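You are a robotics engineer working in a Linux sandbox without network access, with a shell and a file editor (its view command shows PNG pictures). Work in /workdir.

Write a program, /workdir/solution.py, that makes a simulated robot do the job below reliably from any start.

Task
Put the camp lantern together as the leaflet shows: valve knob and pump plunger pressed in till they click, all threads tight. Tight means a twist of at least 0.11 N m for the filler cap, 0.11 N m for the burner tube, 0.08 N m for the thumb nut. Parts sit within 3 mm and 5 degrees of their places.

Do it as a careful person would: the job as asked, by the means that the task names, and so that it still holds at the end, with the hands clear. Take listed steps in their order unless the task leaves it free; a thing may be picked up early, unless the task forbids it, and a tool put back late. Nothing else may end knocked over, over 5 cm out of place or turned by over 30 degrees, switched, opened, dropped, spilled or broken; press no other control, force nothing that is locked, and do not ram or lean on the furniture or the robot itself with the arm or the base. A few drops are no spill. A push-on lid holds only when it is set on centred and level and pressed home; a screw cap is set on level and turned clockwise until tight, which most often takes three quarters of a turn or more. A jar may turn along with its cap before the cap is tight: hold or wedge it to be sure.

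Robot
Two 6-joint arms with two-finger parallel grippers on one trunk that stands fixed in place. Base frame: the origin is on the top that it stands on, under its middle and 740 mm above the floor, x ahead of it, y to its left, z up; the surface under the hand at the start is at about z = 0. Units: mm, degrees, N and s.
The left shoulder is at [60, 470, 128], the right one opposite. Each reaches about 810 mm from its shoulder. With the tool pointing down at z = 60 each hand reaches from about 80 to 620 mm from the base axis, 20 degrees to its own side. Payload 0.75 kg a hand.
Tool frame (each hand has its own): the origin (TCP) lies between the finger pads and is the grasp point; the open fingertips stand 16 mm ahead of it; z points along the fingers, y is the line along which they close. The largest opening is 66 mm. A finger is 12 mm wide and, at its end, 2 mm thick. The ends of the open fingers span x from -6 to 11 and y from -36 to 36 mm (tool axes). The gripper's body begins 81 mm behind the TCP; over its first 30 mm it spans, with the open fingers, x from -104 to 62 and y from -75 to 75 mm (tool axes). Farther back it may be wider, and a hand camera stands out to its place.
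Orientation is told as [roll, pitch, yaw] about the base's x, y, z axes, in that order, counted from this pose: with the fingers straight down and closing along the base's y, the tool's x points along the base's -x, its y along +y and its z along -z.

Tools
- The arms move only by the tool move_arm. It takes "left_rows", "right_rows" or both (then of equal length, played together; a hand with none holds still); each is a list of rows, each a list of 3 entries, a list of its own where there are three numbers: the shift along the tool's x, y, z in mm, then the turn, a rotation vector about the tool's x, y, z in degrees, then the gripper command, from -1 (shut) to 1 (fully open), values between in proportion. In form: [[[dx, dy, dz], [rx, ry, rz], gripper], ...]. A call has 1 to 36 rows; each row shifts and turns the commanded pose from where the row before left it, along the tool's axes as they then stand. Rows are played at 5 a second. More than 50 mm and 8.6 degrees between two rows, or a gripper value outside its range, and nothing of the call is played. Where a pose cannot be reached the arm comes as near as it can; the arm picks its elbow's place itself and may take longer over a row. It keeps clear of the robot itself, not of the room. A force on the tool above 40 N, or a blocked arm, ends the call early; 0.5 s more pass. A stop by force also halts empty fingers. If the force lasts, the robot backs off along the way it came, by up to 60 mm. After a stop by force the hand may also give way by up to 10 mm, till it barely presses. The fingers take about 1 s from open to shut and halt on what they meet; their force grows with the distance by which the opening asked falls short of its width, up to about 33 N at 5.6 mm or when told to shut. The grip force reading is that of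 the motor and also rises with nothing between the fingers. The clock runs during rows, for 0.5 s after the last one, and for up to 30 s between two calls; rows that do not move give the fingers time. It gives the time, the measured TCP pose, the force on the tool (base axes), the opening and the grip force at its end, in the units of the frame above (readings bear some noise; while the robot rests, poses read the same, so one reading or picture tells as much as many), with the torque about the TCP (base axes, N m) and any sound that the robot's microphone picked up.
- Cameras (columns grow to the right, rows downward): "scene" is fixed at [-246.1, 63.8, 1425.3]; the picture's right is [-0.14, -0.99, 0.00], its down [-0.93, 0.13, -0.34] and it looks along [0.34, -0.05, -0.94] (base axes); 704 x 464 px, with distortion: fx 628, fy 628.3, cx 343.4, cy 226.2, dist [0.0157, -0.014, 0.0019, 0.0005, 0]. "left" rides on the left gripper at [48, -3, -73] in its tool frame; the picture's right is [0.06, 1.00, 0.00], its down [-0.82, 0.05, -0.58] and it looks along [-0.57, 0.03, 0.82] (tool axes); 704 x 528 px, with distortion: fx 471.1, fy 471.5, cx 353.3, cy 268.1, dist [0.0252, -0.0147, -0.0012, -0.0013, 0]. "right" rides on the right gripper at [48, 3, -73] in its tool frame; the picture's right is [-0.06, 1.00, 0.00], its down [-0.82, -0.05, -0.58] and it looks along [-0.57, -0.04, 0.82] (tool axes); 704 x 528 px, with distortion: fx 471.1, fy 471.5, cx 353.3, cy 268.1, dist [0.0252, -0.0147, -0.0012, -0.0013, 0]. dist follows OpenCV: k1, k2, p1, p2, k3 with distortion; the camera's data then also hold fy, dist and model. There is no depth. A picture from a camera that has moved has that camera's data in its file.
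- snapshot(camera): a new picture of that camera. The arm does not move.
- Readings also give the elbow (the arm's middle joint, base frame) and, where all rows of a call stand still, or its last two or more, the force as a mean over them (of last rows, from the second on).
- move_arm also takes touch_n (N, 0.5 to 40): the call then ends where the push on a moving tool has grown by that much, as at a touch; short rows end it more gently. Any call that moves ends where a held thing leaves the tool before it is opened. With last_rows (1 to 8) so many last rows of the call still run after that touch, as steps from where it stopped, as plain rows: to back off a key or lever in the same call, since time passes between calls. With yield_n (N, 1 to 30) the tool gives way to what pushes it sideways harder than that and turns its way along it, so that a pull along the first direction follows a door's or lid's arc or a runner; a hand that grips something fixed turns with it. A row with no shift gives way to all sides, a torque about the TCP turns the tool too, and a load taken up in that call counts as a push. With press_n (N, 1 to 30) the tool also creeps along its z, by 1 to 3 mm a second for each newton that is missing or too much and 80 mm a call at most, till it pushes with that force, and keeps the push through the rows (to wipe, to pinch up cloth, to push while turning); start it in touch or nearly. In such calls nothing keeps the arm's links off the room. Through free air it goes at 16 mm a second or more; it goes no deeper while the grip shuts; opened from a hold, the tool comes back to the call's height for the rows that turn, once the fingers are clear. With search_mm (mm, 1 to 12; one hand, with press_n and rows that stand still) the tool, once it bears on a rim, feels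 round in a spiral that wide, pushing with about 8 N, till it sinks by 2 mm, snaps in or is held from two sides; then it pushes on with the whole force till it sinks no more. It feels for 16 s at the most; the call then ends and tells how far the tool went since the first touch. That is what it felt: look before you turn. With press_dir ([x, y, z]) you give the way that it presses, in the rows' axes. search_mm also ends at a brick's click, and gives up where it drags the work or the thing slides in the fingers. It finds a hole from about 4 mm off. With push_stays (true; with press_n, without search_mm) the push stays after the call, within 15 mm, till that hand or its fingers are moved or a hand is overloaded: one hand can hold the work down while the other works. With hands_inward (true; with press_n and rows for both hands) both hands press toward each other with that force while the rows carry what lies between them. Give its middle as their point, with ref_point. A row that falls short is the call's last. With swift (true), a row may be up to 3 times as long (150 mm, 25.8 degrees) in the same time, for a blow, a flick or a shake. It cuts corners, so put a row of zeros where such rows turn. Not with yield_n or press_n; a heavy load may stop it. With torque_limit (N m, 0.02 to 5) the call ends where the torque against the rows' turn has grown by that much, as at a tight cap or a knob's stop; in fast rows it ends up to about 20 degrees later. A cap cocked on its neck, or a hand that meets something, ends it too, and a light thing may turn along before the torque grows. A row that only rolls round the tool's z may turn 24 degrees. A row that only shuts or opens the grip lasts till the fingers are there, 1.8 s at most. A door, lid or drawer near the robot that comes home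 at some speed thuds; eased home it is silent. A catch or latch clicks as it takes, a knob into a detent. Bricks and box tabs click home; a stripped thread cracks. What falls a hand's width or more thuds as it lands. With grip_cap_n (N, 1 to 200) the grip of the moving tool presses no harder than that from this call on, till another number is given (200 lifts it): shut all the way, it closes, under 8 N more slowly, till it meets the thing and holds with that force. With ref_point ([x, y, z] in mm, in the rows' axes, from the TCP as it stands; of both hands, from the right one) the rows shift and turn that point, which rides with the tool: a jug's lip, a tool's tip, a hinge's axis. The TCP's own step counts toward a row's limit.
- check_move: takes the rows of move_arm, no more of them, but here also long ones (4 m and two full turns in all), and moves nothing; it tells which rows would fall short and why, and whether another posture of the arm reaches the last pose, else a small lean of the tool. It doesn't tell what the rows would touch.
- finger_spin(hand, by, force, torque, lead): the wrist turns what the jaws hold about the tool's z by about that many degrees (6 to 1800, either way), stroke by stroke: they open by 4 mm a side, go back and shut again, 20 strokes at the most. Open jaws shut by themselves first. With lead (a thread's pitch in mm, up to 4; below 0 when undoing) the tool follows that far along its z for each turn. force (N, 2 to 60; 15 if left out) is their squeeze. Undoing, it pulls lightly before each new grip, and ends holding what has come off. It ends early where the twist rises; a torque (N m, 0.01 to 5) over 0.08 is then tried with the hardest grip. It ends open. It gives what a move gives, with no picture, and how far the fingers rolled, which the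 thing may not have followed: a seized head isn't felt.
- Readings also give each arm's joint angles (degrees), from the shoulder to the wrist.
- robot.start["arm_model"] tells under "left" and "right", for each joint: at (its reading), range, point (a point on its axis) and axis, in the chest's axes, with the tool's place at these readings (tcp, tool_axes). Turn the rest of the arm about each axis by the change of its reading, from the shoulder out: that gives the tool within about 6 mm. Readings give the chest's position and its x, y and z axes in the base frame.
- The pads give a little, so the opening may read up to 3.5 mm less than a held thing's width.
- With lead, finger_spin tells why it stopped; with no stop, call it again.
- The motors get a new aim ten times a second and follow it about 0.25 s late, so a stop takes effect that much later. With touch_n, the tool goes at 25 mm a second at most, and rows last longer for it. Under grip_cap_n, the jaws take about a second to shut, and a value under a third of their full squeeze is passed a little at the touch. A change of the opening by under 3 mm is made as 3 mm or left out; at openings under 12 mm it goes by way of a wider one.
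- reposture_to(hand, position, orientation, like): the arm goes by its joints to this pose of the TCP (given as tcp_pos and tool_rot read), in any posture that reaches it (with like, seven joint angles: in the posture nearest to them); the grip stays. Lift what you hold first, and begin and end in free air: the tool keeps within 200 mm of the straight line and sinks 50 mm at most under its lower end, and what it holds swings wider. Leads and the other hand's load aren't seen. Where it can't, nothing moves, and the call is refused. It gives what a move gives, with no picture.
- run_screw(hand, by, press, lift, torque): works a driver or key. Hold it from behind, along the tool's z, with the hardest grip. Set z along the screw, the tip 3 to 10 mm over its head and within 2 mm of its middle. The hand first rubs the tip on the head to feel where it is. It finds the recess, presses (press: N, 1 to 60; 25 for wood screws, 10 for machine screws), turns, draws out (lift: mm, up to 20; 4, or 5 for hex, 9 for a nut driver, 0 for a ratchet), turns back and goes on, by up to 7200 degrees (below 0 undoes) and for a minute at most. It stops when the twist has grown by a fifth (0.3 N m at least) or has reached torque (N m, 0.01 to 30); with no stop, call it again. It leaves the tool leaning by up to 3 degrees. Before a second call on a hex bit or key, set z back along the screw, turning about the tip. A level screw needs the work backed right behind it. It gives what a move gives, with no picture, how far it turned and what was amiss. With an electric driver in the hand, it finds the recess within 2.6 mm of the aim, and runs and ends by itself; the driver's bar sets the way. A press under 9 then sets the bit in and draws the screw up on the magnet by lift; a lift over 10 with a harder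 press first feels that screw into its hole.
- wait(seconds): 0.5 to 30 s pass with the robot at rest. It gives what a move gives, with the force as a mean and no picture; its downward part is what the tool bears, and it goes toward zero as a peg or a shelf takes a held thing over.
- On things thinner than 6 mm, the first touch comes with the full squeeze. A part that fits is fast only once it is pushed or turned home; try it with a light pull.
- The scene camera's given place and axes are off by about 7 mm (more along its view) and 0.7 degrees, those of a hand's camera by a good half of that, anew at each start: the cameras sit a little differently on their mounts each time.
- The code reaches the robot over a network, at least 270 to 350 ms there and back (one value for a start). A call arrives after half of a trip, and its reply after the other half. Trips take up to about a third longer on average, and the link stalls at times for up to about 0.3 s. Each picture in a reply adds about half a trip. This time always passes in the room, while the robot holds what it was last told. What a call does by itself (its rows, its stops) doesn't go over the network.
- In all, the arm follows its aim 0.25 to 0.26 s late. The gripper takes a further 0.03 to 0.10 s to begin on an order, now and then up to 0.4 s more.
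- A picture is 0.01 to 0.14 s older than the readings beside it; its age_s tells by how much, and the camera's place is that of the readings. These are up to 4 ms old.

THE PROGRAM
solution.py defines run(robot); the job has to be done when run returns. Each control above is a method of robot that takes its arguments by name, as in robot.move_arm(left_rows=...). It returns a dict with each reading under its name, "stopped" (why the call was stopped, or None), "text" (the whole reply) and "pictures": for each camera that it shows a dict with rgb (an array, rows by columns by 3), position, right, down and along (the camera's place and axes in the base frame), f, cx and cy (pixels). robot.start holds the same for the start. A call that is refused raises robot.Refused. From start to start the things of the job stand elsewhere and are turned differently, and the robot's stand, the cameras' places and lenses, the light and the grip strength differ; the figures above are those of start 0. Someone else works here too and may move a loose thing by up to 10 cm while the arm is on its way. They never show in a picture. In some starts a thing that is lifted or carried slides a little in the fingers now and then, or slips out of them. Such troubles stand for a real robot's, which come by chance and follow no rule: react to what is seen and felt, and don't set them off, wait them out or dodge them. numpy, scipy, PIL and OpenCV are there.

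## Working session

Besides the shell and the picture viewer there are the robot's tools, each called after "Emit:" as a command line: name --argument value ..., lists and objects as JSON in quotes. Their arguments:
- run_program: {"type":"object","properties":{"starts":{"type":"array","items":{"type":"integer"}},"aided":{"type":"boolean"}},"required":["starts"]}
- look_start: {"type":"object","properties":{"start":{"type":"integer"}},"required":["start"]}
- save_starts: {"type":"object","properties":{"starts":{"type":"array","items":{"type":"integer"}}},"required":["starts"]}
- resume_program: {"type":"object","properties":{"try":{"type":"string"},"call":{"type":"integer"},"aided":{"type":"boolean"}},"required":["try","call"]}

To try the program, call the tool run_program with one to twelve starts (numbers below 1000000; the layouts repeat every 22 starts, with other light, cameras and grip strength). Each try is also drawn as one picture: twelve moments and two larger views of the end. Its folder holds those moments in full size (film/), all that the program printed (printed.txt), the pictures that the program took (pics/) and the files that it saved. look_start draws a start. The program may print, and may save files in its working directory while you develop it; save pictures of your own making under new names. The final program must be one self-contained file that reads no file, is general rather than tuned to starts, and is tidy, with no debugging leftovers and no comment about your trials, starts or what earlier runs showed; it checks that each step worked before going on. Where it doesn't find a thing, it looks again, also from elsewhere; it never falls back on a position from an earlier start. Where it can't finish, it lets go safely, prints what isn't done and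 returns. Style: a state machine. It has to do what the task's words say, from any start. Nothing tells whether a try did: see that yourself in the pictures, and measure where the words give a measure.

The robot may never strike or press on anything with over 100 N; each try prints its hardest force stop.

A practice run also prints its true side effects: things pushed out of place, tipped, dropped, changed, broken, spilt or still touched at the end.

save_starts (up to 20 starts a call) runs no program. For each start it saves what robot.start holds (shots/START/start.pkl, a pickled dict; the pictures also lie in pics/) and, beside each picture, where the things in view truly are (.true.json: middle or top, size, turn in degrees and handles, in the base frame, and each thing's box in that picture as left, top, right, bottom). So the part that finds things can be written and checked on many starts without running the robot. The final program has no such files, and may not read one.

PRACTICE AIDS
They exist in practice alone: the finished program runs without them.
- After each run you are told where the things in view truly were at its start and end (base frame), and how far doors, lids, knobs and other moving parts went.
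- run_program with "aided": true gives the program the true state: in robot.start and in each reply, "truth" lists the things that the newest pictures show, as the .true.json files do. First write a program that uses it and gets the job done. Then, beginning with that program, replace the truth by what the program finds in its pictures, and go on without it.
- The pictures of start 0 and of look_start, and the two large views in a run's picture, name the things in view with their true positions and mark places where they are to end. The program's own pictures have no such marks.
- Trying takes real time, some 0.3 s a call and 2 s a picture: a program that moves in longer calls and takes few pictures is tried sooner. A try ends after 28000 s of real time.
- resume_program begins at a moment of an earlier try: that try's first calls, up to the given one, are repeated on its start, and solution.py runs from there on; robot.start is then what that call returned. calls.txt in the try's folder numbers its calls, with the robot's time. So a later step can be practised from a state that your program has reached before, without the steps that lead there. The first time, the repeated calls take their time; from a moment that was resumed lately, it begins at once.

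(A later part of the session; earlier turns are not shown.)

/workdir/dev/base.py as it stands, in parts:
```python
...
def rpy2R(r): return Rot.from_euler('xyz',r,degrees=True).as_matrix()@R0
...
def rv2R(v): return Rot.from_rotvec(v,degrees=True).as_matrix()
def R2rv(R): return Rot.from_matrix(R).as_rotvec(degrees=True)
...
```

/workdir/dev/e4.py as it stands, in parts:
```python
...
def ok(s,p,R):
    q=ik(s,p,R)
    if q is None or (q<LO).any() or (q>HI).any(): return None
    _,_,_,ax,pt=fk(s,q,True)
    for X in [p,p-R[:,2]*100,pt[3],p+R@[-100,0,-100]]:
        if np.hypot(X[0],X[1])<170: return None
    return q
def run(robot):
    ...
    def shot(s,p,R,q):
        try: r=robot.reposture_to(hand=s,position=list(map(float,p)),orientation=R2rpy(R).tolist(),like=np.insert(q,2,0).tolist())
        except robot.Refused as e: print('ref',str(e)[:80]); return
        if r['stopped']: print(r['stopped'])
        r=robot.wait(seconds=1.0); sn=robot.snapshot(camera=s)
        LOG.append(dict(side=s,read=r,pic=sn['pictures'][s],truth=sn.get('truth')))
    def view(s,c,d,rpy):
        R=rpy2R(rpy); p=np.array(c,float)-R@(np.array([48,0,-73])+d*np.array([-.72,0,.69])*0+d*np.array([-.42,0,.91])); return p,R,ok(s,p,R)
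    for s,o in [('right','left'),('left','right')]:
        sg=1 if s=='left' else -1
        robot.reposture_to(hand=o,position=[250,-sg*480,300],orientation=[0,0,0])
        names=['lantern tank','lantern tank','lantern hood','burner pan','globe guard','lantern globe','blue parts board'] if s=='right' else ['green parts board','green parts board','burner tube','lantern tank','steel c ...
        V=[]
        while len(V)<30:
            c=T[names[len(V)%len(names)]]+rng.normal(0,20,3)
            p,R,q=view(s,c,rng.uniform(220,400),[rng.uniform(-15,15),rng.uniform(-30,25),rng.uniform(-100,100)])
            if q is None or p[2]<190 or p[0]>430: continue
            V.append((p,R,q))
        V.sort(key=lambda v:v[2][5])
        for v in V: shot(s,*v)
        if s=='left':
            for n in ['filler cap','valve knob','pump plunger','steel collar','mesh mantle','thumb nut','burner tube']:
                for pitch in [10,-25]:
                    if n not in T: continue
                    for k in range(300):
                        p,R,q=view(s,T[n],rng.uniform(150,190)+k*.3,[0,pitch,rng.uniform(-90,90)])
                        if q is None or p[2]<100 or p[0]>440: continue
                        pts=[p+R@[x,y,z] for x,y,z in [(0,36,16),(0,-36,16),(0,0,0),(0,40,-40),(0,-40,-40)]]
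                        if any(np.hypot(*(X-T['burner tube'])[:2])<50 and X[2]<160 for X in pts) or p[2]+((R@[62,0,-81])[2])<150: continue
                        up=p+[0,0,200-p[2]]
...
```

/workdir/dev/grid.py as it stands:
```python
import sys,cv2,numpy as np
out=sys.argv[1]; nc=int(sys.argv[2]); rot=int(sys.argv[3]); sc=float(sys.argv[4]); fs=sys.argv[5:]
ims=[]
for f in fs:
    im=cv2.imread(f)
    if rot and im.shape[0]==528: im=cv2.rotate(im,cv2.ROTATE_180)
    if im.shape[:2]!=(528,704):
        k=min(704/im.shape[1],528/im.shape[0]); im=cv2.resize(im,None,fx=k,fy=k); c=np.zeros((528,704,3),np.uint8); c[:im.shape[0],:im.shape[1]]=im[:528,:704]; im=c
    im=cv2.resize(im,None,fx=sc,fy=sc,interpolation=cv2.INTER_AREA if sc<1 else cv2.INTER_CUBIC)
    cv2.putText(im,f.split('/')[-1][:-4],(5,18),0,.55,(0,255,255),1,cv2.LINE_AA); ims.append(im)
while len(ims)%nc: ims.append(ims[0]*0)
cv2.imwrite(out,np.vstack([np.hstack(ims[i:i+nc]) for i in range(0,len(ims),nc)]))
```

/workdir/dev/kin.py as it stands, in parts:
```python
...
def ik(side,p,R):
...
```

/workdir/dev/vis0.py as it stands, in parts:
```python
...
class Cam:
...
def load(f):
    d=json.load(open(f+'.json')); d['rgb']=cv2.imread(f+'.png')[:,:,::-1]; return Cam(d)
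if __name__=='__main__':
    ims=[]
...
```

View /workdir/dev/a.png

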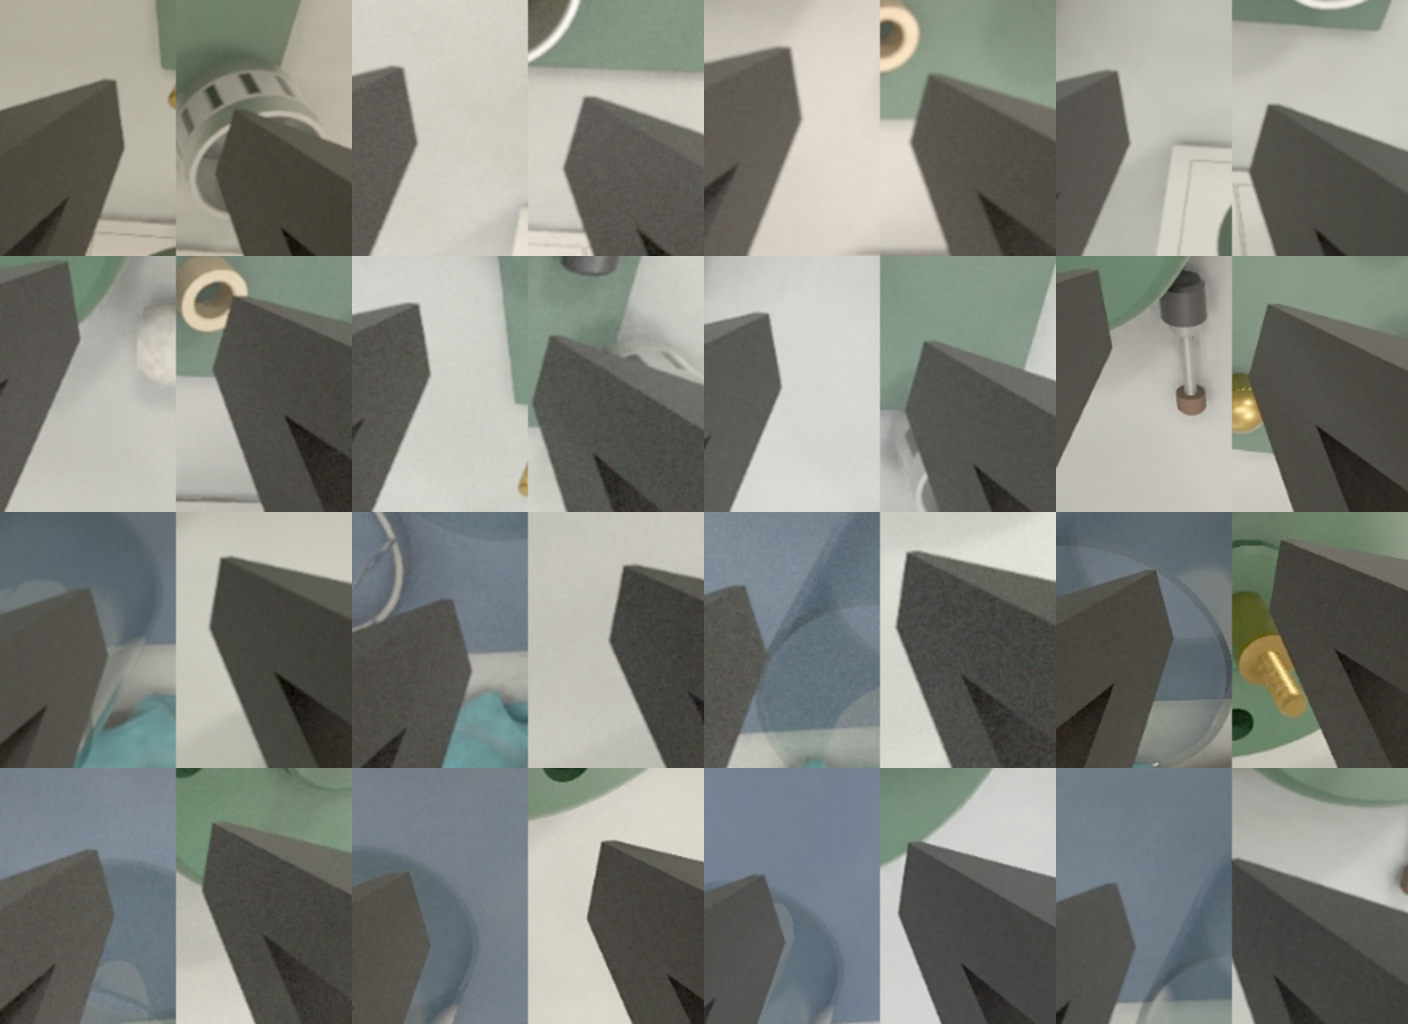

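```bash
cd /workdir
python3 - <<'E'
import sys; sys.path.insert(0,'/workdir/dev')
from kin import *
L=pickle.load(open('runs/007_start15/log.pkl','rb'))
for i,l in enumerate(L[:30]):
    r=l['read']; print(i,r['right_tcp_pos'],r['right_tool_rot'],r['right_contact_force']) if i in(0,1,2) or np.linalg.norm(r['right_contact_force'])>22 else 0
E
grep -n -i -E "block|stop" runs/007_start15/calls.txt | head -3; P=runs/007_start15/pics; ls $P | grep left.png | tail -14 | tr '\n' ' '; python3 dev/grid.py dev/a.png 3 1 0.75 $(ls $P/*left.png | tail -12)
```

```text
0 [421.6, -602.3, 213.3] [9.5, -20.6, 62.7] [-0.3, 1.3, -0.5]
1 [358.5, -483.1, 216.8] [-7.6, -25.2, 70.4] [8.1, -4.1, 3.9]
2 [311.9, -510.8, 284.4] [8.8, 3.6, 83.6] [-8.8, 1.0, -7.2]
204_left.png 207_left.png 211_left.png 217_left.png 222_left.png 228_left.png 233_left.png 239_left.png 244_left.png 250_left.png 255_left.png 261_left.png 266_left.png 271_left.png 
```

View /workdir/dev/a.png

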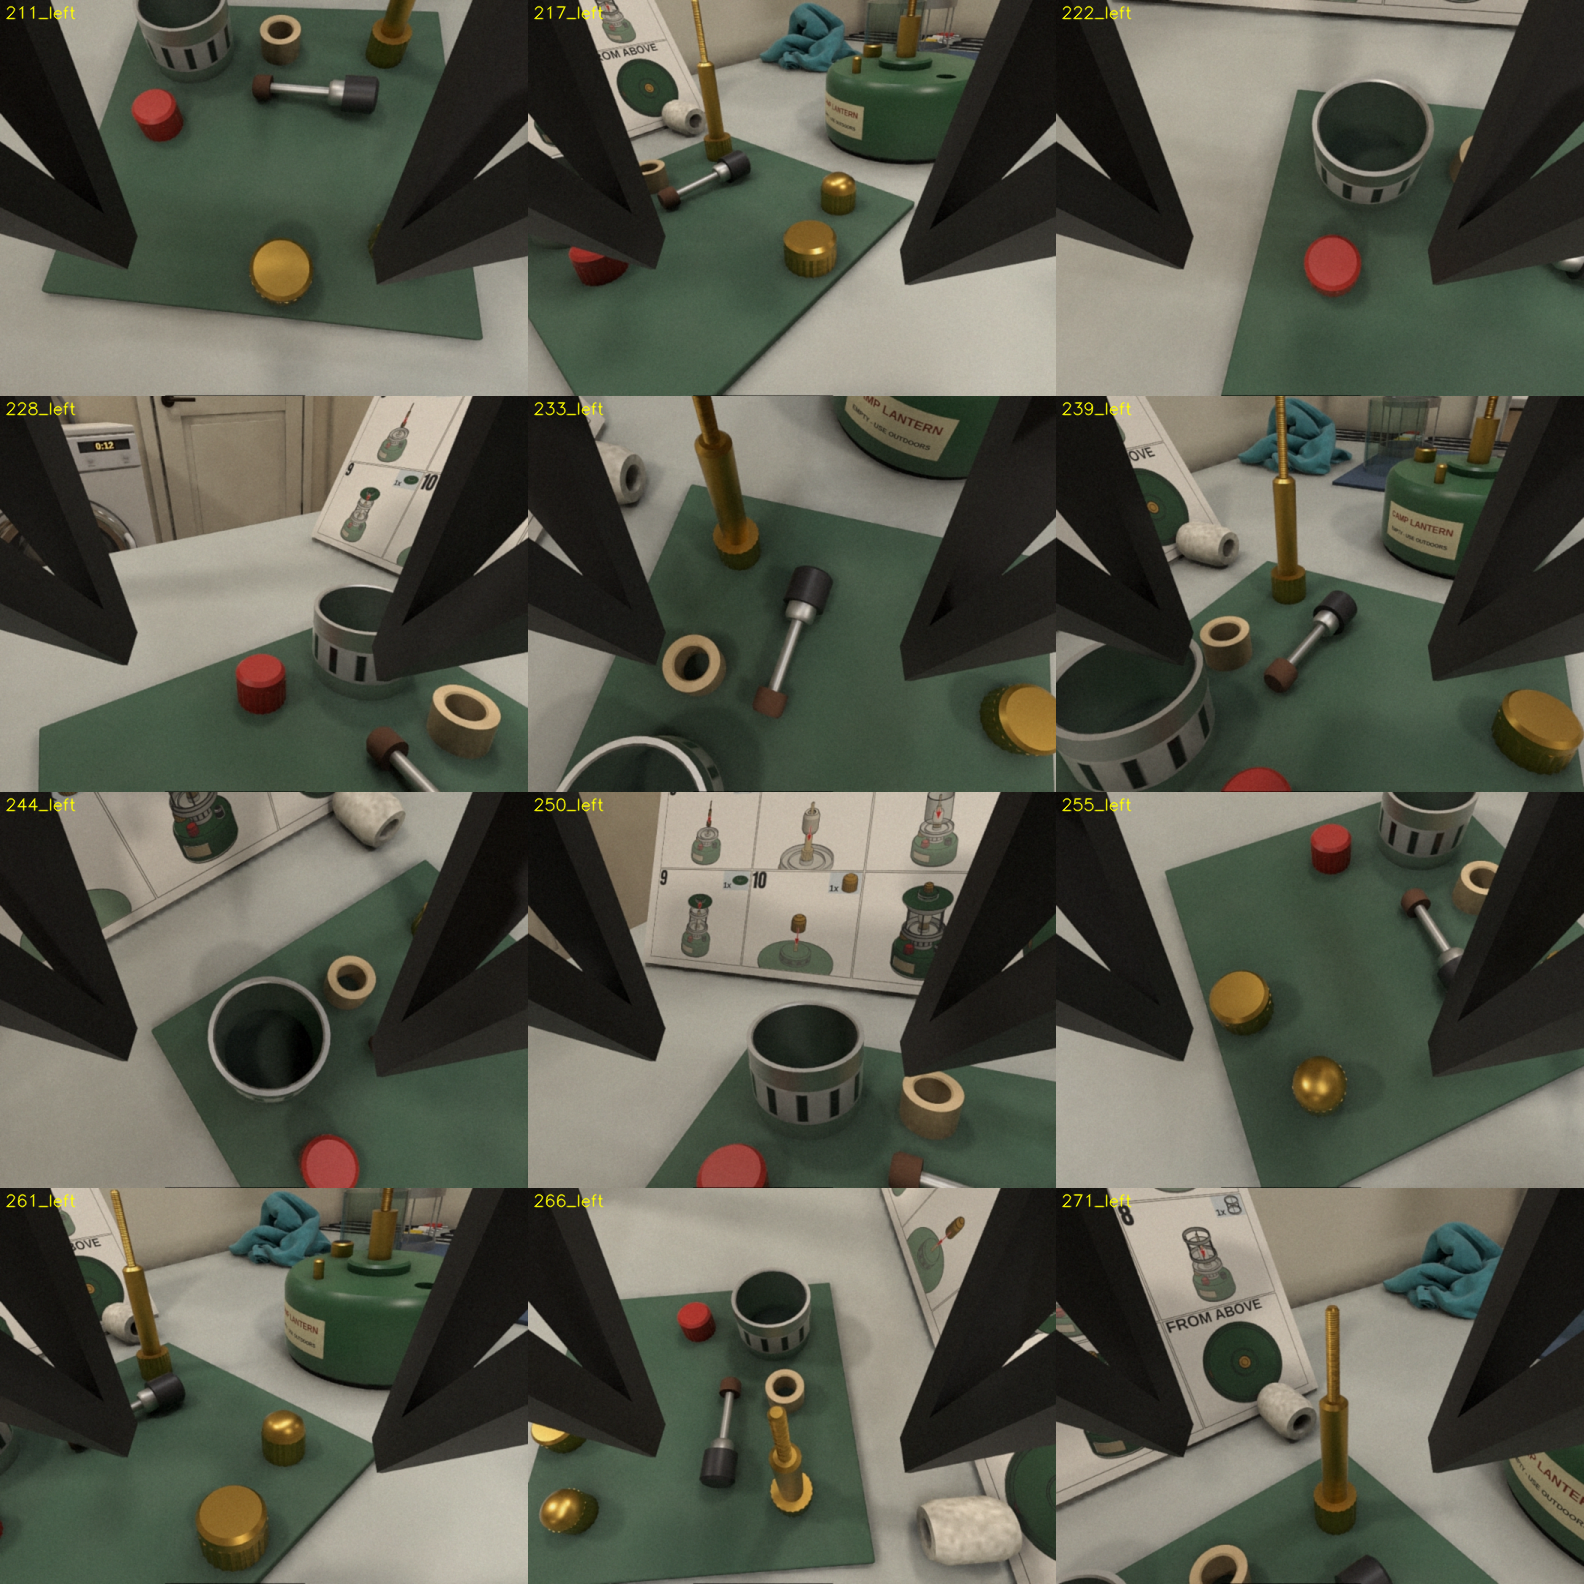

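```bash
cd /workdir
cat > dev/vis1.py <<'E'
import sys; sys.path.insert(0,'/workdir/dev')
from vis0 import *
import glob
def T4(R,p): T=np.eye(4); T[:3,:3]=R; T[:3,3]=p; return T
def inv(T): return T4(T[:3,:3].T,-T[:3,:3].T@T[:3,3])
def app(T,X): return X@T[:3,:3].T+T[:3,3]
def ex(v): return T4(rv2R(v[3:6]),v[:3])
def lg(T): return np.r_[T[:3,3],R2rv(T[:3,:3])]
class Pic:
    def __init__(s,d):
        c=Cam(d); s.d=d; s.T0=T4(c.R,c.p); s.T=s.T0.copy(); s.rgb=d['rgb']
        s.im=cv2.GaussianBlur(np.log(s.rgb.astype(np.float32)+20),(0,0),.8)
        dark=(cv2.GaussianBlur(s.rgb,(0,0),2).max(2)<52).astype(np.uint8)
        s.free=np.ones(s.rgb.shape[:2],np.uint8)
    def proj(s,c):
        z=np.maximum(c[...,2],1); x=c[...,0]/z; y=c[...,1]/z; k1,k2,p1,p2,k3=s.d['dist']; r2=np.minimum(x*x+y*y,1.5); k=1+k1*r2+k2*r2*r2
        return np.stack([s.d['f']*(x*k+2*p1*x*y+p2*(r2+2*x*x))+s.d['cx'],s.d['fy']*(y*k+p1*(r2+2*y*y)+2*p2*x*y)+s.d['cy']],-1)
    def grad(s,u,n,L,step=.5):
        t=np.arange(-L-step,L+step*1.5,step); tt=np.c_[-n[:,1],n[:,0]]; a=0
        for k in(-1.5,0,1.5):
            m=((u+k*tt)[:,None]+n[:,None]*t[None,:,None]).astype(np.float32)
            a=a+cv2.remap(s.im,m[...,0],m[...,1],cv2.INTER_LINEAR,borderMode=cv2.BORDER_REPLICATE)
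        return t[1:-1],np.linalg.norm(a[:,2:]-a[:,:-2],axis=2)/(6*step*1.732)
    def inside(s,u,m=4):
        h,w=s.free.shape; ok=(u[:,0]>m)&(u[:,0]<w-1-m)&(u[:,1]>m)&(u[:,1]<h-1-m)
        ok[ok]=s.free[u[ok,1].astype(int),u[ok,0].astype(int)]>0; return ok
def hidden(prof,C,X,eps=.8):
    d=C-X; L=np.linalg.norm(d,axis=1); d=d/L[:,None]; a,b=prof[:-1],prof[1:]
    dz=b[:,1]-a[:,1]; dz=np.where(abs(dz)<1e-3,1e-3,dz); k=(b[:,0]-a[:,0])/dz
    r0=a[:,0]+k*(X[:,2:]-a[:,1]); rd=k*d[:,2:]
    A=(d[:,0]**2+d[:,1]**2)[:,None]-rd**2; B=(X[:,0]*d[:,0]+X[:,1]*d[:,1])[:,None]-r0*rd; Cc=(X[:,0]**2+X[:,1]**2)[:,None]-r0**2
    D=B*B-A*Cc; sq=np.sqrt(np.maximum(D,0)); hit=np.zeros(len(X),bool)
    for t in((-B-sq)/A,(-B+sq)/A):
        f=(X[:,2:]+t*d[:,2:]-a[:,1])/dz
        hit|=((D>0)&(t>eps)&(t<L[:,None])&(f>=0)&(f<=1)).any(1)
    return hit
def edges(prof,C,step,smooth=()):
    X=[];D=[];I=[]; rho=np.hypot(C[0],C[1]); phi=np.arctan2(C[1],C[0])
    e=np.diff(prof,axis=0); ln=np.linalg.norm(e,axis=1); N=np.c_[e[:,1],-e[:,0]]/ln[:,None]
    for i in range(1,len(prof)-1):
        r,z=prof[i]; a=np.linspace(0,2*np.pi,max(12,int(2*np.pi*r/step)),endpoint=False)
        f=[N[j,0]*(rho*np.cos(a-phi)-r)+N[j,1]*(C[2]-z)>0 for j in(i-1,i)]
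        a=a[f[0]!=f[1]] if i in smooth else a[f[0]|f[1]]
        n=N[i-1]+N[i]; n=n/np.linalg.norm(n)*.02
        X.append(np.c_[(r+n[0])*np.cos(a),(r+n[0])*np.sin(a),np.full(len(a),z+n[1])]); D.append(np.c_[-np.sin(a),np.cos(a),0*a]); I.append(np.c_[np.full(len(a),i),0*a])
    for i in range(len(e)):
        if N[i,0]<.05: continue
        c=(N[i,0]*prof[i,0]+N[i,1]*(prof[i,1]-C[2]))/(N[i,0]*rho)
        if abs(c)>=1: continue
        n=int(ln[i]/step+.5); f=(np.arange(n)+.5)/max(n,1); P=prof[i]+f[:,None]*e[i]+N[i]*.05
        for a in(phi-np.arccos(c),phi+np.arccos(c)):
            X.append(np.c_[P[:,0]*np.cos(a),P[:,0]*np.sin(a),P[:,1]]); D.append(np.tile(np.array([e[i,0]*np.cos(a),e[i,0]*np.sin(a),e[i,1]])/ln[i],(n,1))); I.append(np.c_[np.full(n,i),f])
    return np.vstack(X),np.vstack(D),np.vstack(I)
def fingers_mask(pics):
    m=np.median([p.rgb.max(2) for p in pics[:25]],axis=0)*0+np.percentile([cv2.blur(p.rgb.max(2),(3,3)) for p in pics[:30]],88,axis=0)
    f=(m<62).astype(np.uint8); f=cv2.morphologyEx(f,cv2.MORPH_OPEN,np.ones((5,5),np.uint8)); out=np.zeros_like(f)
    for c in sorted(cv2.findContours(f,0,2)[0],key=cv2.contourArea)[-2:]: cv2.fillConvexPoly(out,cv2.convexHull(c),1)
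    return 1-cv2.dilate(out,np.ones((9,9),np.uint8))
def loadset(run,start,side):
    pics=[]
    for f in sorted(glob.glob(f'runs/{run}/pics/*_{side}.png')):
        d=json.load(open(f[:-3]+'json')); d['rgb']=cv2.imread(f)[:,:,::-1].copy(); p=Pic(d); p.name=f; pics.append(p)
    pics=pics[1:]
    st=pickle.load(open(f'shots/{start}/start.pkl','rb'))
    mount=inv(T4(rpy2R(st[side+'_tool_rot']),st[side+'_tcp_pos']))@Pic(st['pictures'][side]).T0
    m=fingers_mask(pics)
    for p in pics: p.free=m; p.tool=p.T0@inv(mount); p.q=ik(side,p.tool[:3,3],p.tool[:3,:3]); p.side=side; p.mount=mount
    T={}
    for c in ['scene','left','right']:
        for t in json.load(open(f'shots/{start}/pics/000_{c}.true.json'))['things']: T[t['name']]=t
    return pics,T
def boardpts(t,step=4):
    w,h=t['size'][:2]; c=np.array([[-w,-h],[w,-h],[w,h],[-w,h],[-w,-h]])/2; X=[];D=[]
    for a,b in zip(c,c[1:]):
        f=np.arange(.02,.98,step/w); X.append(np.c_[a+f[:,None]*(b-a),0*f]); D.append(np.tile(np.r_[(b-a)/np.linalg.norm(b-a),0],(len(f),1)))
    return np.vstack(X),np.vstack(D)
def draw(p,sets,scale=1):
    im=cv2.resize((255*(p.rgb/255)**.75).astype(np.uint8)[:,:,::-1],None,fx=scale,fy=scale,interpolation=cv2.INTER_CUBIC).copy()
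    for u,col in sets:
        for x in u:
            x=((x+.5)*scale-.5); 
            if 0<=x[0]<im.shape[1]-1 and 0<=x[1]<im.shape[0]-1: im[int(x[1]+.5),int(x[0]+.5)]=col
    return im
E
cat > dev/z.py <<'E'
import sys,cv2,numpy as np
o=[]
for a in sys.argv[1:]:
    f,x,y,w,h,s=a.split(','); x,y,w,h=map(int,(x,y,w,h)); s=float(s)
    im=cv2.rotate(cv2.imread(f),cv2.ROTATE_180)[y:y+h,x:x+w]; o.append(cv2.resize((255*(im/255)**.7).astype(np.uint8),None,fx=s,fy=s,interpolation=cv2.INTER_CUBIC))
H=max(i.shape[0] for i in o); cv2.imwrite('dev/a.png',np.hstack([np.pad(i,((0,H-i.shape[0]),(0,0),(0,0))) for i in o]))
E
python3 dev/grid.py dev/a.png 5 1 0.42 $(ls runs/007_start5/pics/*right.png | tail -30)
```

```text
(no output)
```

View /workdir/dev/a.png

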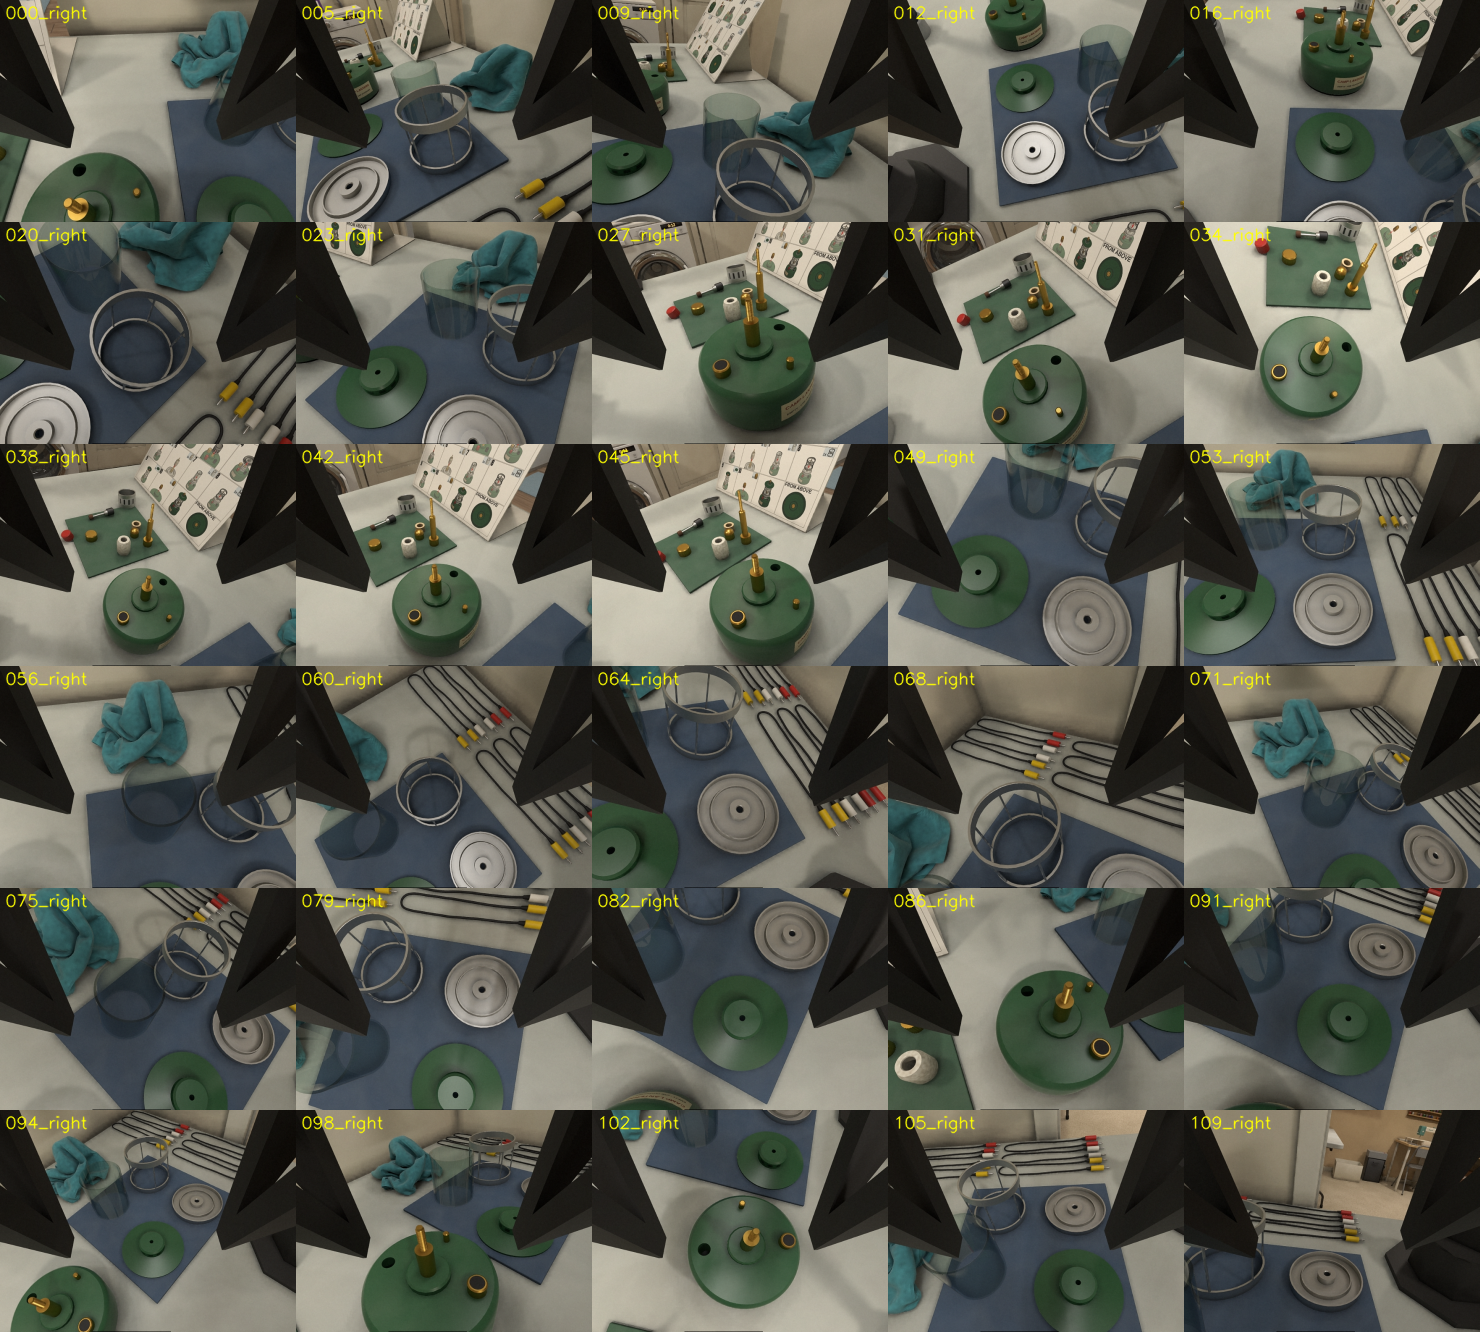

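```bash
cd /workdir; cat > dev/geo.json <<'E'
{"lantern tank":[[[0,0],[75,0],[75,60],[70,68],[25,70],[25,76],[9.5,76],[9.5,112],[4,112],[4,140],[0,140]]],
"burner pan":[[[30,0],[56,0],[56,12],[53,12],[53,3],[14,3],[14,14],[5,14],[5,0]]],
"lantern hood":[[[4,0],[64,0],[64,2],[24,12],[24,25],[4,25],[4,0]]],
"globe guard":[[[49,80],[51,80],[51,94],[47,94],[47,80],[49,80]],[[49,0],[51,0],[51,8],[47,8],[47,0]]],
"lantern globe":[[[42,0],[44,0],[44,100],[41,100],[41,0]]],
"steel collar":[[[26,0],[28,0],[28,42],[25,42],[25,0]]],
"mesh mantle":[[[8,0],[14,0],[17,10],[17,35],[13,45],[7.5,45],[7.5,0]]],
"filler cap":[[[0,0],[15,0],[15,17],[13,19],[0,19]]],
"valve knob":[[[0,0],[13,0],[13,18],[11,20],[0,20]]],
"burner tube":[[[0,0],[12,0],[12,16],[7,16],[7,85],[3.5,85],[3.5,130],[0,130]]],
"thumb nut":[[[0,0],[12,0],[12,14],[10.5,19],[6.5,23.4],[0,25]]]}
E
cat > dev/cal1.py <<'E'
import sys; sys.path.insert(0,'/workdir/dev')
from vis1 import *
GEO={k:[np.array(p,float) for p in v] for k,v in json.load(open('dev/geo.json')).items()}
SM={'thumb nut':(2,3,4)}
def scene(T):
    O={}
    for n,t in T.items():
        if n in GEO and not t.get('tilt'): O[n]=T4(np.eye(3),[*t['centre'][:2],t['foot_top_z'][0]])
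        if 'board' in n: O[n]=T4(Rz(np.radians(t['yaw'])),[*t['centre'][:2],6])
    return O
def samples(p,O,T,px=5):
    out={}
    for n,M in O.items():
        C=app(inv(M),p.T[:3,3])
        if 'board' in n: X,D=boardpts(T[n]); I=np.zeros((len(X),3))
        else:
            L=[edges(pr,C,px*np.linalg.norm(C)/471,SM.get(n,())) for pr in GEO[n]]
            X=np.vstack([l[0] for l in L]); D=np.vstack([l[1] for l in L]); I=np.vstack([np.c_[np.full(len(l[2]),k),l[2]] for k,l in enumerate(L)])
        Q=inv(p.T)@M; c=app(Q,X); u=p.proj(c); ok=(c[:,2]>40)&p.inside(u)
        X,D,I,u=X[ok],D[ok],I[ok],u[ok]
        if len(X)<10: continue
        ok=np.ones(len(X),bool)
        for m,N in O.items():
            if m in GEO and (m!='lantern globe' or n==m):
                for pr in GEO[m]: ok&=~hidden(pr,app(inv(N),p.T[:3,3]),app(inv(N)@M,X))
        X,D,I,u=X[ok],D[ok],I[ok],u[ok]
        if len(X)<10: continue
        t=p.proj(app(Q,X+D*.1))-u; t/=np.linalg.norm(t,axis=1)[:,None]
        out[n]=dict(X=X,u=u,n=np.c_[-t[:,1],t[:,0]],I=I)
    return out
def match(p,u,n,L):
    t,g=p.grad(u,n,L); pk=(g[:,1:-1]>=g[:,:-2])&(g[:,1:-1]>g[:,2:])
    s=np.where(pk,np.minimum(g[:,1:-1],.12)*np.exp(-.5*(t[1:-1]/(L*.6))**2),0); k=s.argmax(1)+1; i=np.arange(len(u))
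    a,b,c=g[i,k-1],g[i,k],g[i,k+1]; d=t[k]+.5*.5*(a-c)/np.minimum(a-2*b+c,-1e-6)
    return np.clip(d,-L,L),np.where(s.max(1)>0,np.clip((b-.012)/.04,0,1),0)
def jac(p,c,n):
    f=p.d['f']/c[:,2]; g=np.c_[f*n[:,0],f*n[:,1],-f*(n[:,0]*c[:,0]+n[:,1]*c[:,1])/c[:,2]]
    return np.c_[g,np.cross(c,g)*np.pi/180]
def fitcam(p,O,T,Ls,T0):
    for L in Ls:
        S=samples(p,O,T)
        if not S: return 0
        W=np.vstack([app(O[n],s['X']) for n,s in S.items()]); u=np.vstack([s['u'] for s in S.values()]); n=np.vstack([s['n'] for s in S.values()])
        d,w=match(p,u,n,L); tgt=u+n*d[:,None]
        for it in range(4):
            c=app(inv(p.T),W); r=((p.proj(c)-tgt)*n).sum(1); J=-jac(p,c,n); ww=w/(1+(r/max(.7,L/4))**2)**2
            P=np.diag(np.r_[[1/4.]*3,[1/1.]*3]**2)*5
            p.H=J.T@(J*ww[:,None]); p.T=p.T@ex(-np.linalg.solve(p.H+P,J.T@(ww*r)+P@lg(inv(T0)@p.T)))
    return (w*(abs(r)<1)).sum()/len(w)
def coarse(p,O,T):
    S=samples(p,O,T,7)
    if not S: return
    W=np.vstack([app(O[n],s['X']) for n,s in S.items()]); n=np.vstack([s['n'] for s in S.values()])
    im=cv2.GaussianBlur(p.im,(0,0),1.2); gx=cv2.Sobel(im,5,1,0)/8; gy=cv2.Sobel(im,5,0,1)/8
    G=np.array([cv2.GaussianBlur(np.minimum(np.linalg.norm(gx*np.cos(a)+gy*np.sin(a),axis=2),.08)-np.minimum(np.linalg.norm(-gx*np.sin(a)+gy*np.cos(a),axis=2),.08),(0,0),1.5)*p.free for a in np.arange(8)*np.pi/8])
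    R=60; G=np.pad(G,((0,0),(R+40,R+40),(R+40,R+40))); b=np.round(np.arctan2(n[:,1],n[:,0])/np.pi*8).astype(int)%8; best=[]
    for dz in(-12,-6,0,6,12):
        for rz in(-3,-1.5,0,1.5,3):
            Tt=p.T@ex([0,0,dz,0,0,rz]); u=np.round(p.proj(app(inv(Tt),W))).astype(int).clip(-39,[740,560])+40; A=np.zeros((2*R+1,2*R+1),np.float32)
            for (x,y),k in zip(u,b): A+=G[k,y:y+2*R+1,x:x+2*R+1]
            y,x=np.unravel_index(A.argmax(),A.shape); best.append((A.max(),Tt@ex([0,0,0,np.degrees((y-R)/520),-np.degrees((x-R)/520),0])))
    p.T=max(best,key=lambda b:b[0])[1]
if __name__=='__main__':
    for st in(5,15,0):
        for side in('right','left'):
            pics,T=loadset(f'007_start{st}',st,side); O=scene(T); res=[]
            for p in pics:
                coarse(p,O,T); sc=fitcam(p,O,T,[10,8,6,4,3,2.5],p.T.copy()); p.sc=sc
                res.append(np.r_[lg(inv(p.T0)@p.T),sc])
            res=np.array(res); print(st,side,len(pics),'med',np.median(res,0),'mad',1.48*np.median(abs(res-np.median(res,0)),0))
            pickle.dump([(p.T,getattr(p,'H',None),p.sc) for p in pics],open(f'dev/cal_{st}_{side}.pkl','wb'))
E
time python3 dev/cal1.py
```

```text
5 right 29 med [ 1.25 -5.    8.98 -0.44  0.38  0.53  0.68] mad [1.94 1.78 1.51 0.84 1.34 0.82 0.05]
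5 left 30 med [-0.13  0.56 -4.69 -1.25 -1.39  0.32  0.67] mad [2.78 2.43 4.65 3.47 1.55 1.3  0.06]
15 right 29 med [-1.42 -1.14 -4.23  0.04  0.21 -0.16  0.68] mad [0.67 0.75 0.91 0.39 0.51 0.27 0.05]
15 left 40 med [ 2.36  2.58  3.63  0.27 -1.13  4.13  0.73] mad [2.62 2.4  4.2  2.5  1.23 0.95 0.09]
0 right 28 med [ 0.81  0.11  0.93 -1.64 -1.58 -0.32  0.63] mad [2.86 2.86 2.16 3.12 1.58 1.04 0.03]
0 left 30 med [-2.76 -0.88 -8.1   1.02 -1.16 -1.05  0.66] mad [2.39 2.63 2.68 3.26 2.67 1.36 0.09]
real	1m48.669s
user	1m46.977s
sys	0m1.371s
```

```bash
cd /workdir; cat > dev/cal2.py <<'E'
import sys; sys.path.insert(0,'/workdir/dev')
from cal1 import *
from scipy.optimize import least_squares
def grav(side,q):
    p,R,J,ax,pt=fk(side,q,True); g=np.array([0,0,-1.])
    ms=[(1.2,(pt[1]+pt[2])/2,2),(1.3,(pt[2]+pt[3])/2,3),(.4,pt[3],4),(.9,p-R[:,2]*120,6)]
    return np.array([sum(m*ax[j]@np.cross(c-pt[j],g) for m,c,k in ms if j<k) for j in range(6)])*9.81e-3
def model(kind,th,side,q,gt,mount):
    dq=th[6:12].copy()
    if 'g' in kind: dq=dq+th[12:18]*gt
    if 's' in kind: dq=dq+th[18:24]*(q-[40,0,90,0,80,40])/100
    p,R=fk(side,q+dq); T=T4(R,p)
    if 'b' in kind:
        B=T4(np.eye(3),SH[side]); T=B@ex(th[24:30])@inv(B)@T
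    return T@mount@ex(th[:6])
if __name__=='__main__':
  for st in(5,15,0):
    for side in('right','left'):
        pics,T=loadset(f'007_start{st}',st,side); C=pickle.load(open(f'dev/cal_{st}_{side}.pkl','rb'))
        D=[(p.q,grav(side,p.q),c[0],np.linalg.cholesky(np.linalg.inv(np.linalg.inv(c[1]+np.eye(6)*1e-3)*9+np.diag([.3]*3+[.05]*3)**2)).T) for p,c in zip(pics,C) if c[1] is not None and c[2]>.55]
        for kind in['','g','gs','gb']:
            def f(th): return np.r_[np.concatenate([L@lg(inv(Tt)@model(kind,th,side,q,gt,pics[0].mount)) for q,gt,Tt,L in D]),th/5]
            r=least_squares(f,np.zeros(30),loss='cauchy',max_nfev=30); th=r.x
            E=np.array([lg(inv(Tt)@model(kind,th,side,q,gt,pics[0].mount)) for q,gt,Tt,L in D])
            print(st,side,kind.ljust(3),'res',1.48*np.median(abs(E),0),'cost %.0f'%r.cost,*([('\n     mount',th[:6],'off',th[6:12],'g',th[12:18])] if kind=='g' else [('')])[0])
E
time python3 dev/cal2.py
```

```text
5 right     res [1.56 1.18 0.71 0.14 0.21 0.13] cost 86
5 right g   res [1.86 1.13 0.53 0.12 0.18 0.13] cost 81 
     mount [ 0.2  -4.72  8.73  0.33  0.03  0.24] off [ 0.54 -0.5  -0.06 -0.56 -1.35  0.35] g [ 0.    0.01  0.09  0.36 -0.89  0.  ]
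5 right gs  res [1.92 0.83 0.47 0.16 0.18 0.08] cost 72
5 right gb  res [0.42 0.6  0.29 0.09 0.07 0.06] cost 31
5 left     res [1.35 2.68 2.12 0.23 0.12 0.17] cost 100
5 left g   res [1.61 2.08 1.16 0.26 0.14 0.19] cost 87 
     mount [ 0.81 -1.26 -1.49 -0.33  0.07  0.38] off [-0.21 -1.45  3.51  2.4  -2.14 -0.95] g [-0.    0.05 -0.48  0.68  0.53  0.  ]
5 left gs  res [1.18 1.97 1.31 0.26 0.15 0.13] cost 74
5 left gb  res [1.07 1.31 0.57 0.18 0.15 0.12] cost 40
15 right     res [0.57 0.86 0.63 0.12 0.08 0.07] cost 39
15 right g   res [0.61 0.86 0.56 0.12 0.08 0.08] cost 38 
     mount [-0.89 -1.15 -3.92 -0.32 -0.15  0.07] off [-0.25  0.09  0.26  0.57  0.23 -0.58] g [-0.   -0.01 -0.06 -0.03  0.21  0.  ]
15 right gs  res [0.6  0.84 0.54 0.12 0.08 0.07] cost 37
15 right gb  res [0.56 0.72 0.45 0.09 0.08 0.07] cost 31
15 left     res [1.55 1.89 2.   0.18 0.18 0.15] cost 122
15 left g   res [1.28 1.88 1.47 0.15 0.14 0.13] cost 104 
     mount [-0.68  2.81 -0.19 -0.27 -1.39  2.24] off [-0.34  1.58 -2.35 -0.94  2.25 -1.99] g [ 0.   -0.04  0.23 -1.23 -0.24  0.  ]
15 left gs  res [1.43 1.53 1.69 0.15 0.12 0.12] cost 100
15 left gb  res [0.73 0.63 0.71 0.11 0.15 0.06] cost 32
0 right     res [1.83 2.14 3.   0.18 0.1  0.13] cost 102
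0 right g   res [1.35 2.15 3.3  0.13 0.11 0.21] cost 95 
     mount [ 1.27  0.16 -1.61 -0.44  0.08  0.06] off [ 0.87  0.72 -0.68 -3.23  0.91  1.05] g [ 0.    0.01  0.03 -1.2   0.66  0.  ]
0 right gs  res [1.32 1.99 2.93 0.09 0.15 0.16] cost 91
0 right gb  res [0.69 0.96 0.44 0.15 0.12 0.08] cost 31
0 left     res [1.58 1.82 1.65 0.22 0.22 0.12] cost 81
0 left g   res [1.59 2.03 1.04 0.17 0.2  0.18] cost 69 
     mount [-1.82 -3.16 -3.91 -0.27 -0.55  0.98] off [-0.92 -1.38  1.3   3.69 -0.93  0.37] g [-0.    0.05 -0.13  0.54  0.16  0.  ]
0 left gs  res [0.88 1.69 0.61 0.14 0.29 0.12] cost 56
0 left gb  res [0.7  1.33 0.6  0.19 0.21 0.11] cost 31
real	0m56.807s
user	0m56.556s
sys	0m0.514s
```

```bash
cd /workdir
cat > dev/cal3.py <<'E'
import sys; sys.path.insert(0,'/workdir/dev')
from cal2 import *
ALL=[]
for st in(5,15,0):
    for side in('right','left'):
        pics,T=loadset(f'007_start{st}',st,side); C=pickle.load(open(f'dev/cal_{st}_{side}.pkl','rb')); O=scene(T)
        for p,c in zip(pics,C): p.T,p.H,p.sc=c; p.gt=grav(side,p.q)
        for rnd in range(2):
            D=[(p.q,p.gt,p.T,np.linalg.cholesky(np.linalg.inv(np.linalg.inv(p.H+np.eye(6)*1e-3)*9+np.diag([.3]*3+[.05]*3)**2)).T) for p in pics if p.H is not None and p.sc>.55]
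            def f(th): return np.r_[np.concatenate([L@lg(inv(Tt)@model('gb',th,side,q,gt,pics[0].mount)) for q,gt,Tt,L in D]),th/np.r_[[5]*3,[1]*3,[3]*6,[.3]*6,[1]*6,[10]*3,[1]*3]]
            th=least_squares(f,np.zeros(30),loss='cauchy',max_nfev=30).x
            for p in pics:
                p.T=model('gb',th,side,p.q,p.gt,p.mount)
                if rnd==0: p.sc=fitcam(p,O,T,[4,3,2.5],p.T.copy())
        print(st,side,'mount',th[:6],'off',th[6:12],'g',th[13:17],'base',th[24:])
        ALL.append((st,side,th,[p.T for p in pics]))
pickle.dump(ALL,open('dev/all.pkl','wb'))
E
python3 dev/cal3.py
cat > dev/evid.py <<'E'
import sys; sys.path.insert(0,'/workdir/dev')
from cal2 import *
ALL=pickle.load(open('dev/all.pkl','rb'))
names=sys.argv[1].split(','); K=float(sys.argv[2]); acc={}
for st,side,th,Ts in ALL:
    pics,T=loadset(f'007_start{st}',st,side); O=scene(T)
    for p,Tt in zip(pics,Ts):
        p.T=Tt; gx=cv2.Sobel(p.im,5,1,0,ksize=1)/2; gy=cv2.Sobel(p.im,5,0,1,ksize=1)/2
        for n in names:
            if n not in O: continue
            M=O[n]; C=app(inv(M),p.T[:3,3]); d=np.linalg.norm(C)
            if d>(330 if T[n]['size'][0]>60 else 300): continue
            R=T[n]['size'][0]/2+3; H=T[n]['size'][2]+3
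            r,z=np.meshgrid(np.arange(0,R,1/K*2),np.arange(-2,H,1/K*2)); a=acc.setdefault(n,np.zeros((2,)+r.shape))
            for an in np.arctan2(C[1],C[0])+np.radians(np.arange(0,360,12)):
                X=np.stack([r*np.cos(an),r*np.sin(an),z],-1); Q=inv(p.T)@M; u=p.proj(app(Q,X)); t=p.proj(app(Q,X+np.array([-np.sin(an),np.cos(an),0])*.1))-u; t/=np.linalg.norm(t,axis=-1,keepdims=True)+1e-9
                ok=p.inside(u.reshape(-1,2)).reshape(r.shape); u=u.astype(np.float32)
                g=np.linalg.norm(-cv2.remap(gx,u[...,0],u[...,1],1)*t[...,1:]+cv2.remap(gy,u[...,0],u[...,1],1)*t[...,:1],axis=-1)
                a[0]+=np.minimum(g,.15)*ok/d**3; a[1]+=ok/d**3
o=[]
for n in names:
    e=acc[n][0]/np.maximum(acc[n][1],1e-12); e=cv2.resize(e,None,fx=2,fy=2,interpolation=cv2.INTER_CUBIC); im=cv2.applyColorMap((255*np.clip(e/np.percentile(e,99.8),0,1)).astype(np.uint8),cv2.COLORMAP_TURBO)
    for pr in GEO[n]:
        for v in pr: cv2.drawMarker(im,(int(v[0]*K),int((v[1]+2)*K)),(255,255,255),0,5)
    im=im[::-1].copy()
    for z in range(0,150,10): cv2.putText(im,str(z),(0,int(im.shape[0]-(z+2)*K+4)),0,.35,(255,255,255))
    for r in range(10,80,10): cv2.putText(im,'|%d'%r,(int(r*K-1),10),0,.35,(255,255,255))
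    o.append(im)
    from scipy.ndimage import maximum_filter
    ys,xs=np.nonzero((e==maximum_filter(e,int(K*1.6)))&(e>.45*np.percentile(e,99.8))); print(n,[(round((x-.5)/K,1),round((y-.5)/K-2,1)) for x,y in zip(xs.tolist(),ys.tolist())][:24])
H=max(i.shape[0] for i in o); cv2.imwrite('dev/a.png',np.hstack([np.pad(i,((H-i.shape[0],0),(0,6),(0,0))) for i in o]))
E
time python3 dev/evid.py "lantern tank,burner pan,lantern hood,globe guard" 6
```

```text
5 right mount [-0.41 -3.29  8.64  0.33  0.11  0.12] off [ 0.15  0.   -0.09 -0.7  -1.11  0.16] g [-0.   -0.01 -0.07 -0.12] base [-4.46  1.53 -2.17  0.11 -0.11  0.02]
5 left mount [ 1.93  1.53 -3.59 -0.25  0.01  0.1 ] off [-0.6   0.17 -0.42  2.27 -2.04 -1.52] g [-0.   -0.03 -0.26 -0.19] base [-8.62  1.47 -1.13  0.12 -0.01  0.06]
15 right mount [-0.95 -1.1  -4.18 -0.32 -0.06 -0.04] off [-0.09 -0.04 -0.04  0.57  0.33 -0.3 ] g [-0.   -0.01  0.02 -0.14] base [ 1.05 -0.56 -1.22  0.05  0.01 -0.01]
15 left mount [-2.77  2.41  1.2  -0.19 -0.07  0.25] off [ 0.19  0.22  0.19 -0.46  2.04 -3.88] g [-0.    0.03 -0.09 -0.1 ] base [ 8.71 -0.21  0.71  0.1  -0.45 -0.02]
0 right mount [-1.01  0.91 -2.54 -0.42  0.19  0.31] off [ 0.76  0.    0.76 -2.89  0.97  0.94] g [ 0.   -0.08  0.04 -0.12] base [ 4.77  4.24 -1.7  -0.27 -0.4   0.08]
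0 left mount [-3.26 -3.31 -3.94 -0.29  0.08  0.26] off [-0.99  0.24 -0.72  3.51 -0.84 -0.72] g [ 0.   -0.   -0.1  -0.03] base [-5.74  3.94  0.56 -0.1   0.06  0.1 ]
lantern tank [(-0.1, 11.1), (-0.1, 18.2), (-0.1, 25.1), (13.1, 38.4), (-0.1, 43.2), (1.2, 44.1), (75.9, 44.6), (4.4, 47.4), (0.9, 51.1), (19.8, 53.4), (5.6, 55.2), (-0.1, 56.6), (16.6, 57.2), (0.6, 57.8), (-0.1, 62.2), (74.4, 62.9), (3.4, 66.9), (0.8, 69.2), (69.4, 69.6), (25.1, 70.9), (23.4, 73.2), (24.6, 75.2), (22.4, 77.1), (9.1, 77.8)]
burner pan [(-0.1, -1.8), (0.4, -0.6), (39.6, 0.9), (54.1, 0.9), (53.6, 2.1), (37.6, 2.8), (52.8, 3.8), (38.1, 5.8), (3.4, 7.4), (36.8, 9.1), (53.8, 11.4), (56.6, 11.4), (55.8, 11.8), (4.1, 12.6), (13.9, 13.8), (54.2, 15.2), (-0.1, 16.8)]
lantern hood [(63.9, 3.1), (26.4, 11.1), (26.8, 13.8), (0.6, 15.4), (25.6, 18.6), (26.1, 21.6), (3.6, 23.4), (23.1, 24.9), (3.9, 25.8)]
globe guard [(46.6, -2.1), (47.8, -2.1), (49.8, -2.1), (53.1, -0.9), (48.1, -0.1), (45.1, 0.4), (45.2, 3.4), (53.8, 5.6), (53.1, 6.9), (50.1, 9.8), (48.2, 12.8), (51.2, 13.4), (47.6, 13.9), (48.8, 17.9), (40.8, 27.2), (39.8, 28.2), (41.1, 30.4), (51.4, 30.9), (36.6, 33.2), (42.4, 34.8), (37.8, 35.6), (38.1, 37.4), (47.2, 38.9), (43.2, 39.6)]
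real	0m33.405s
user	0m35.027s
sys	0m0.958s
```

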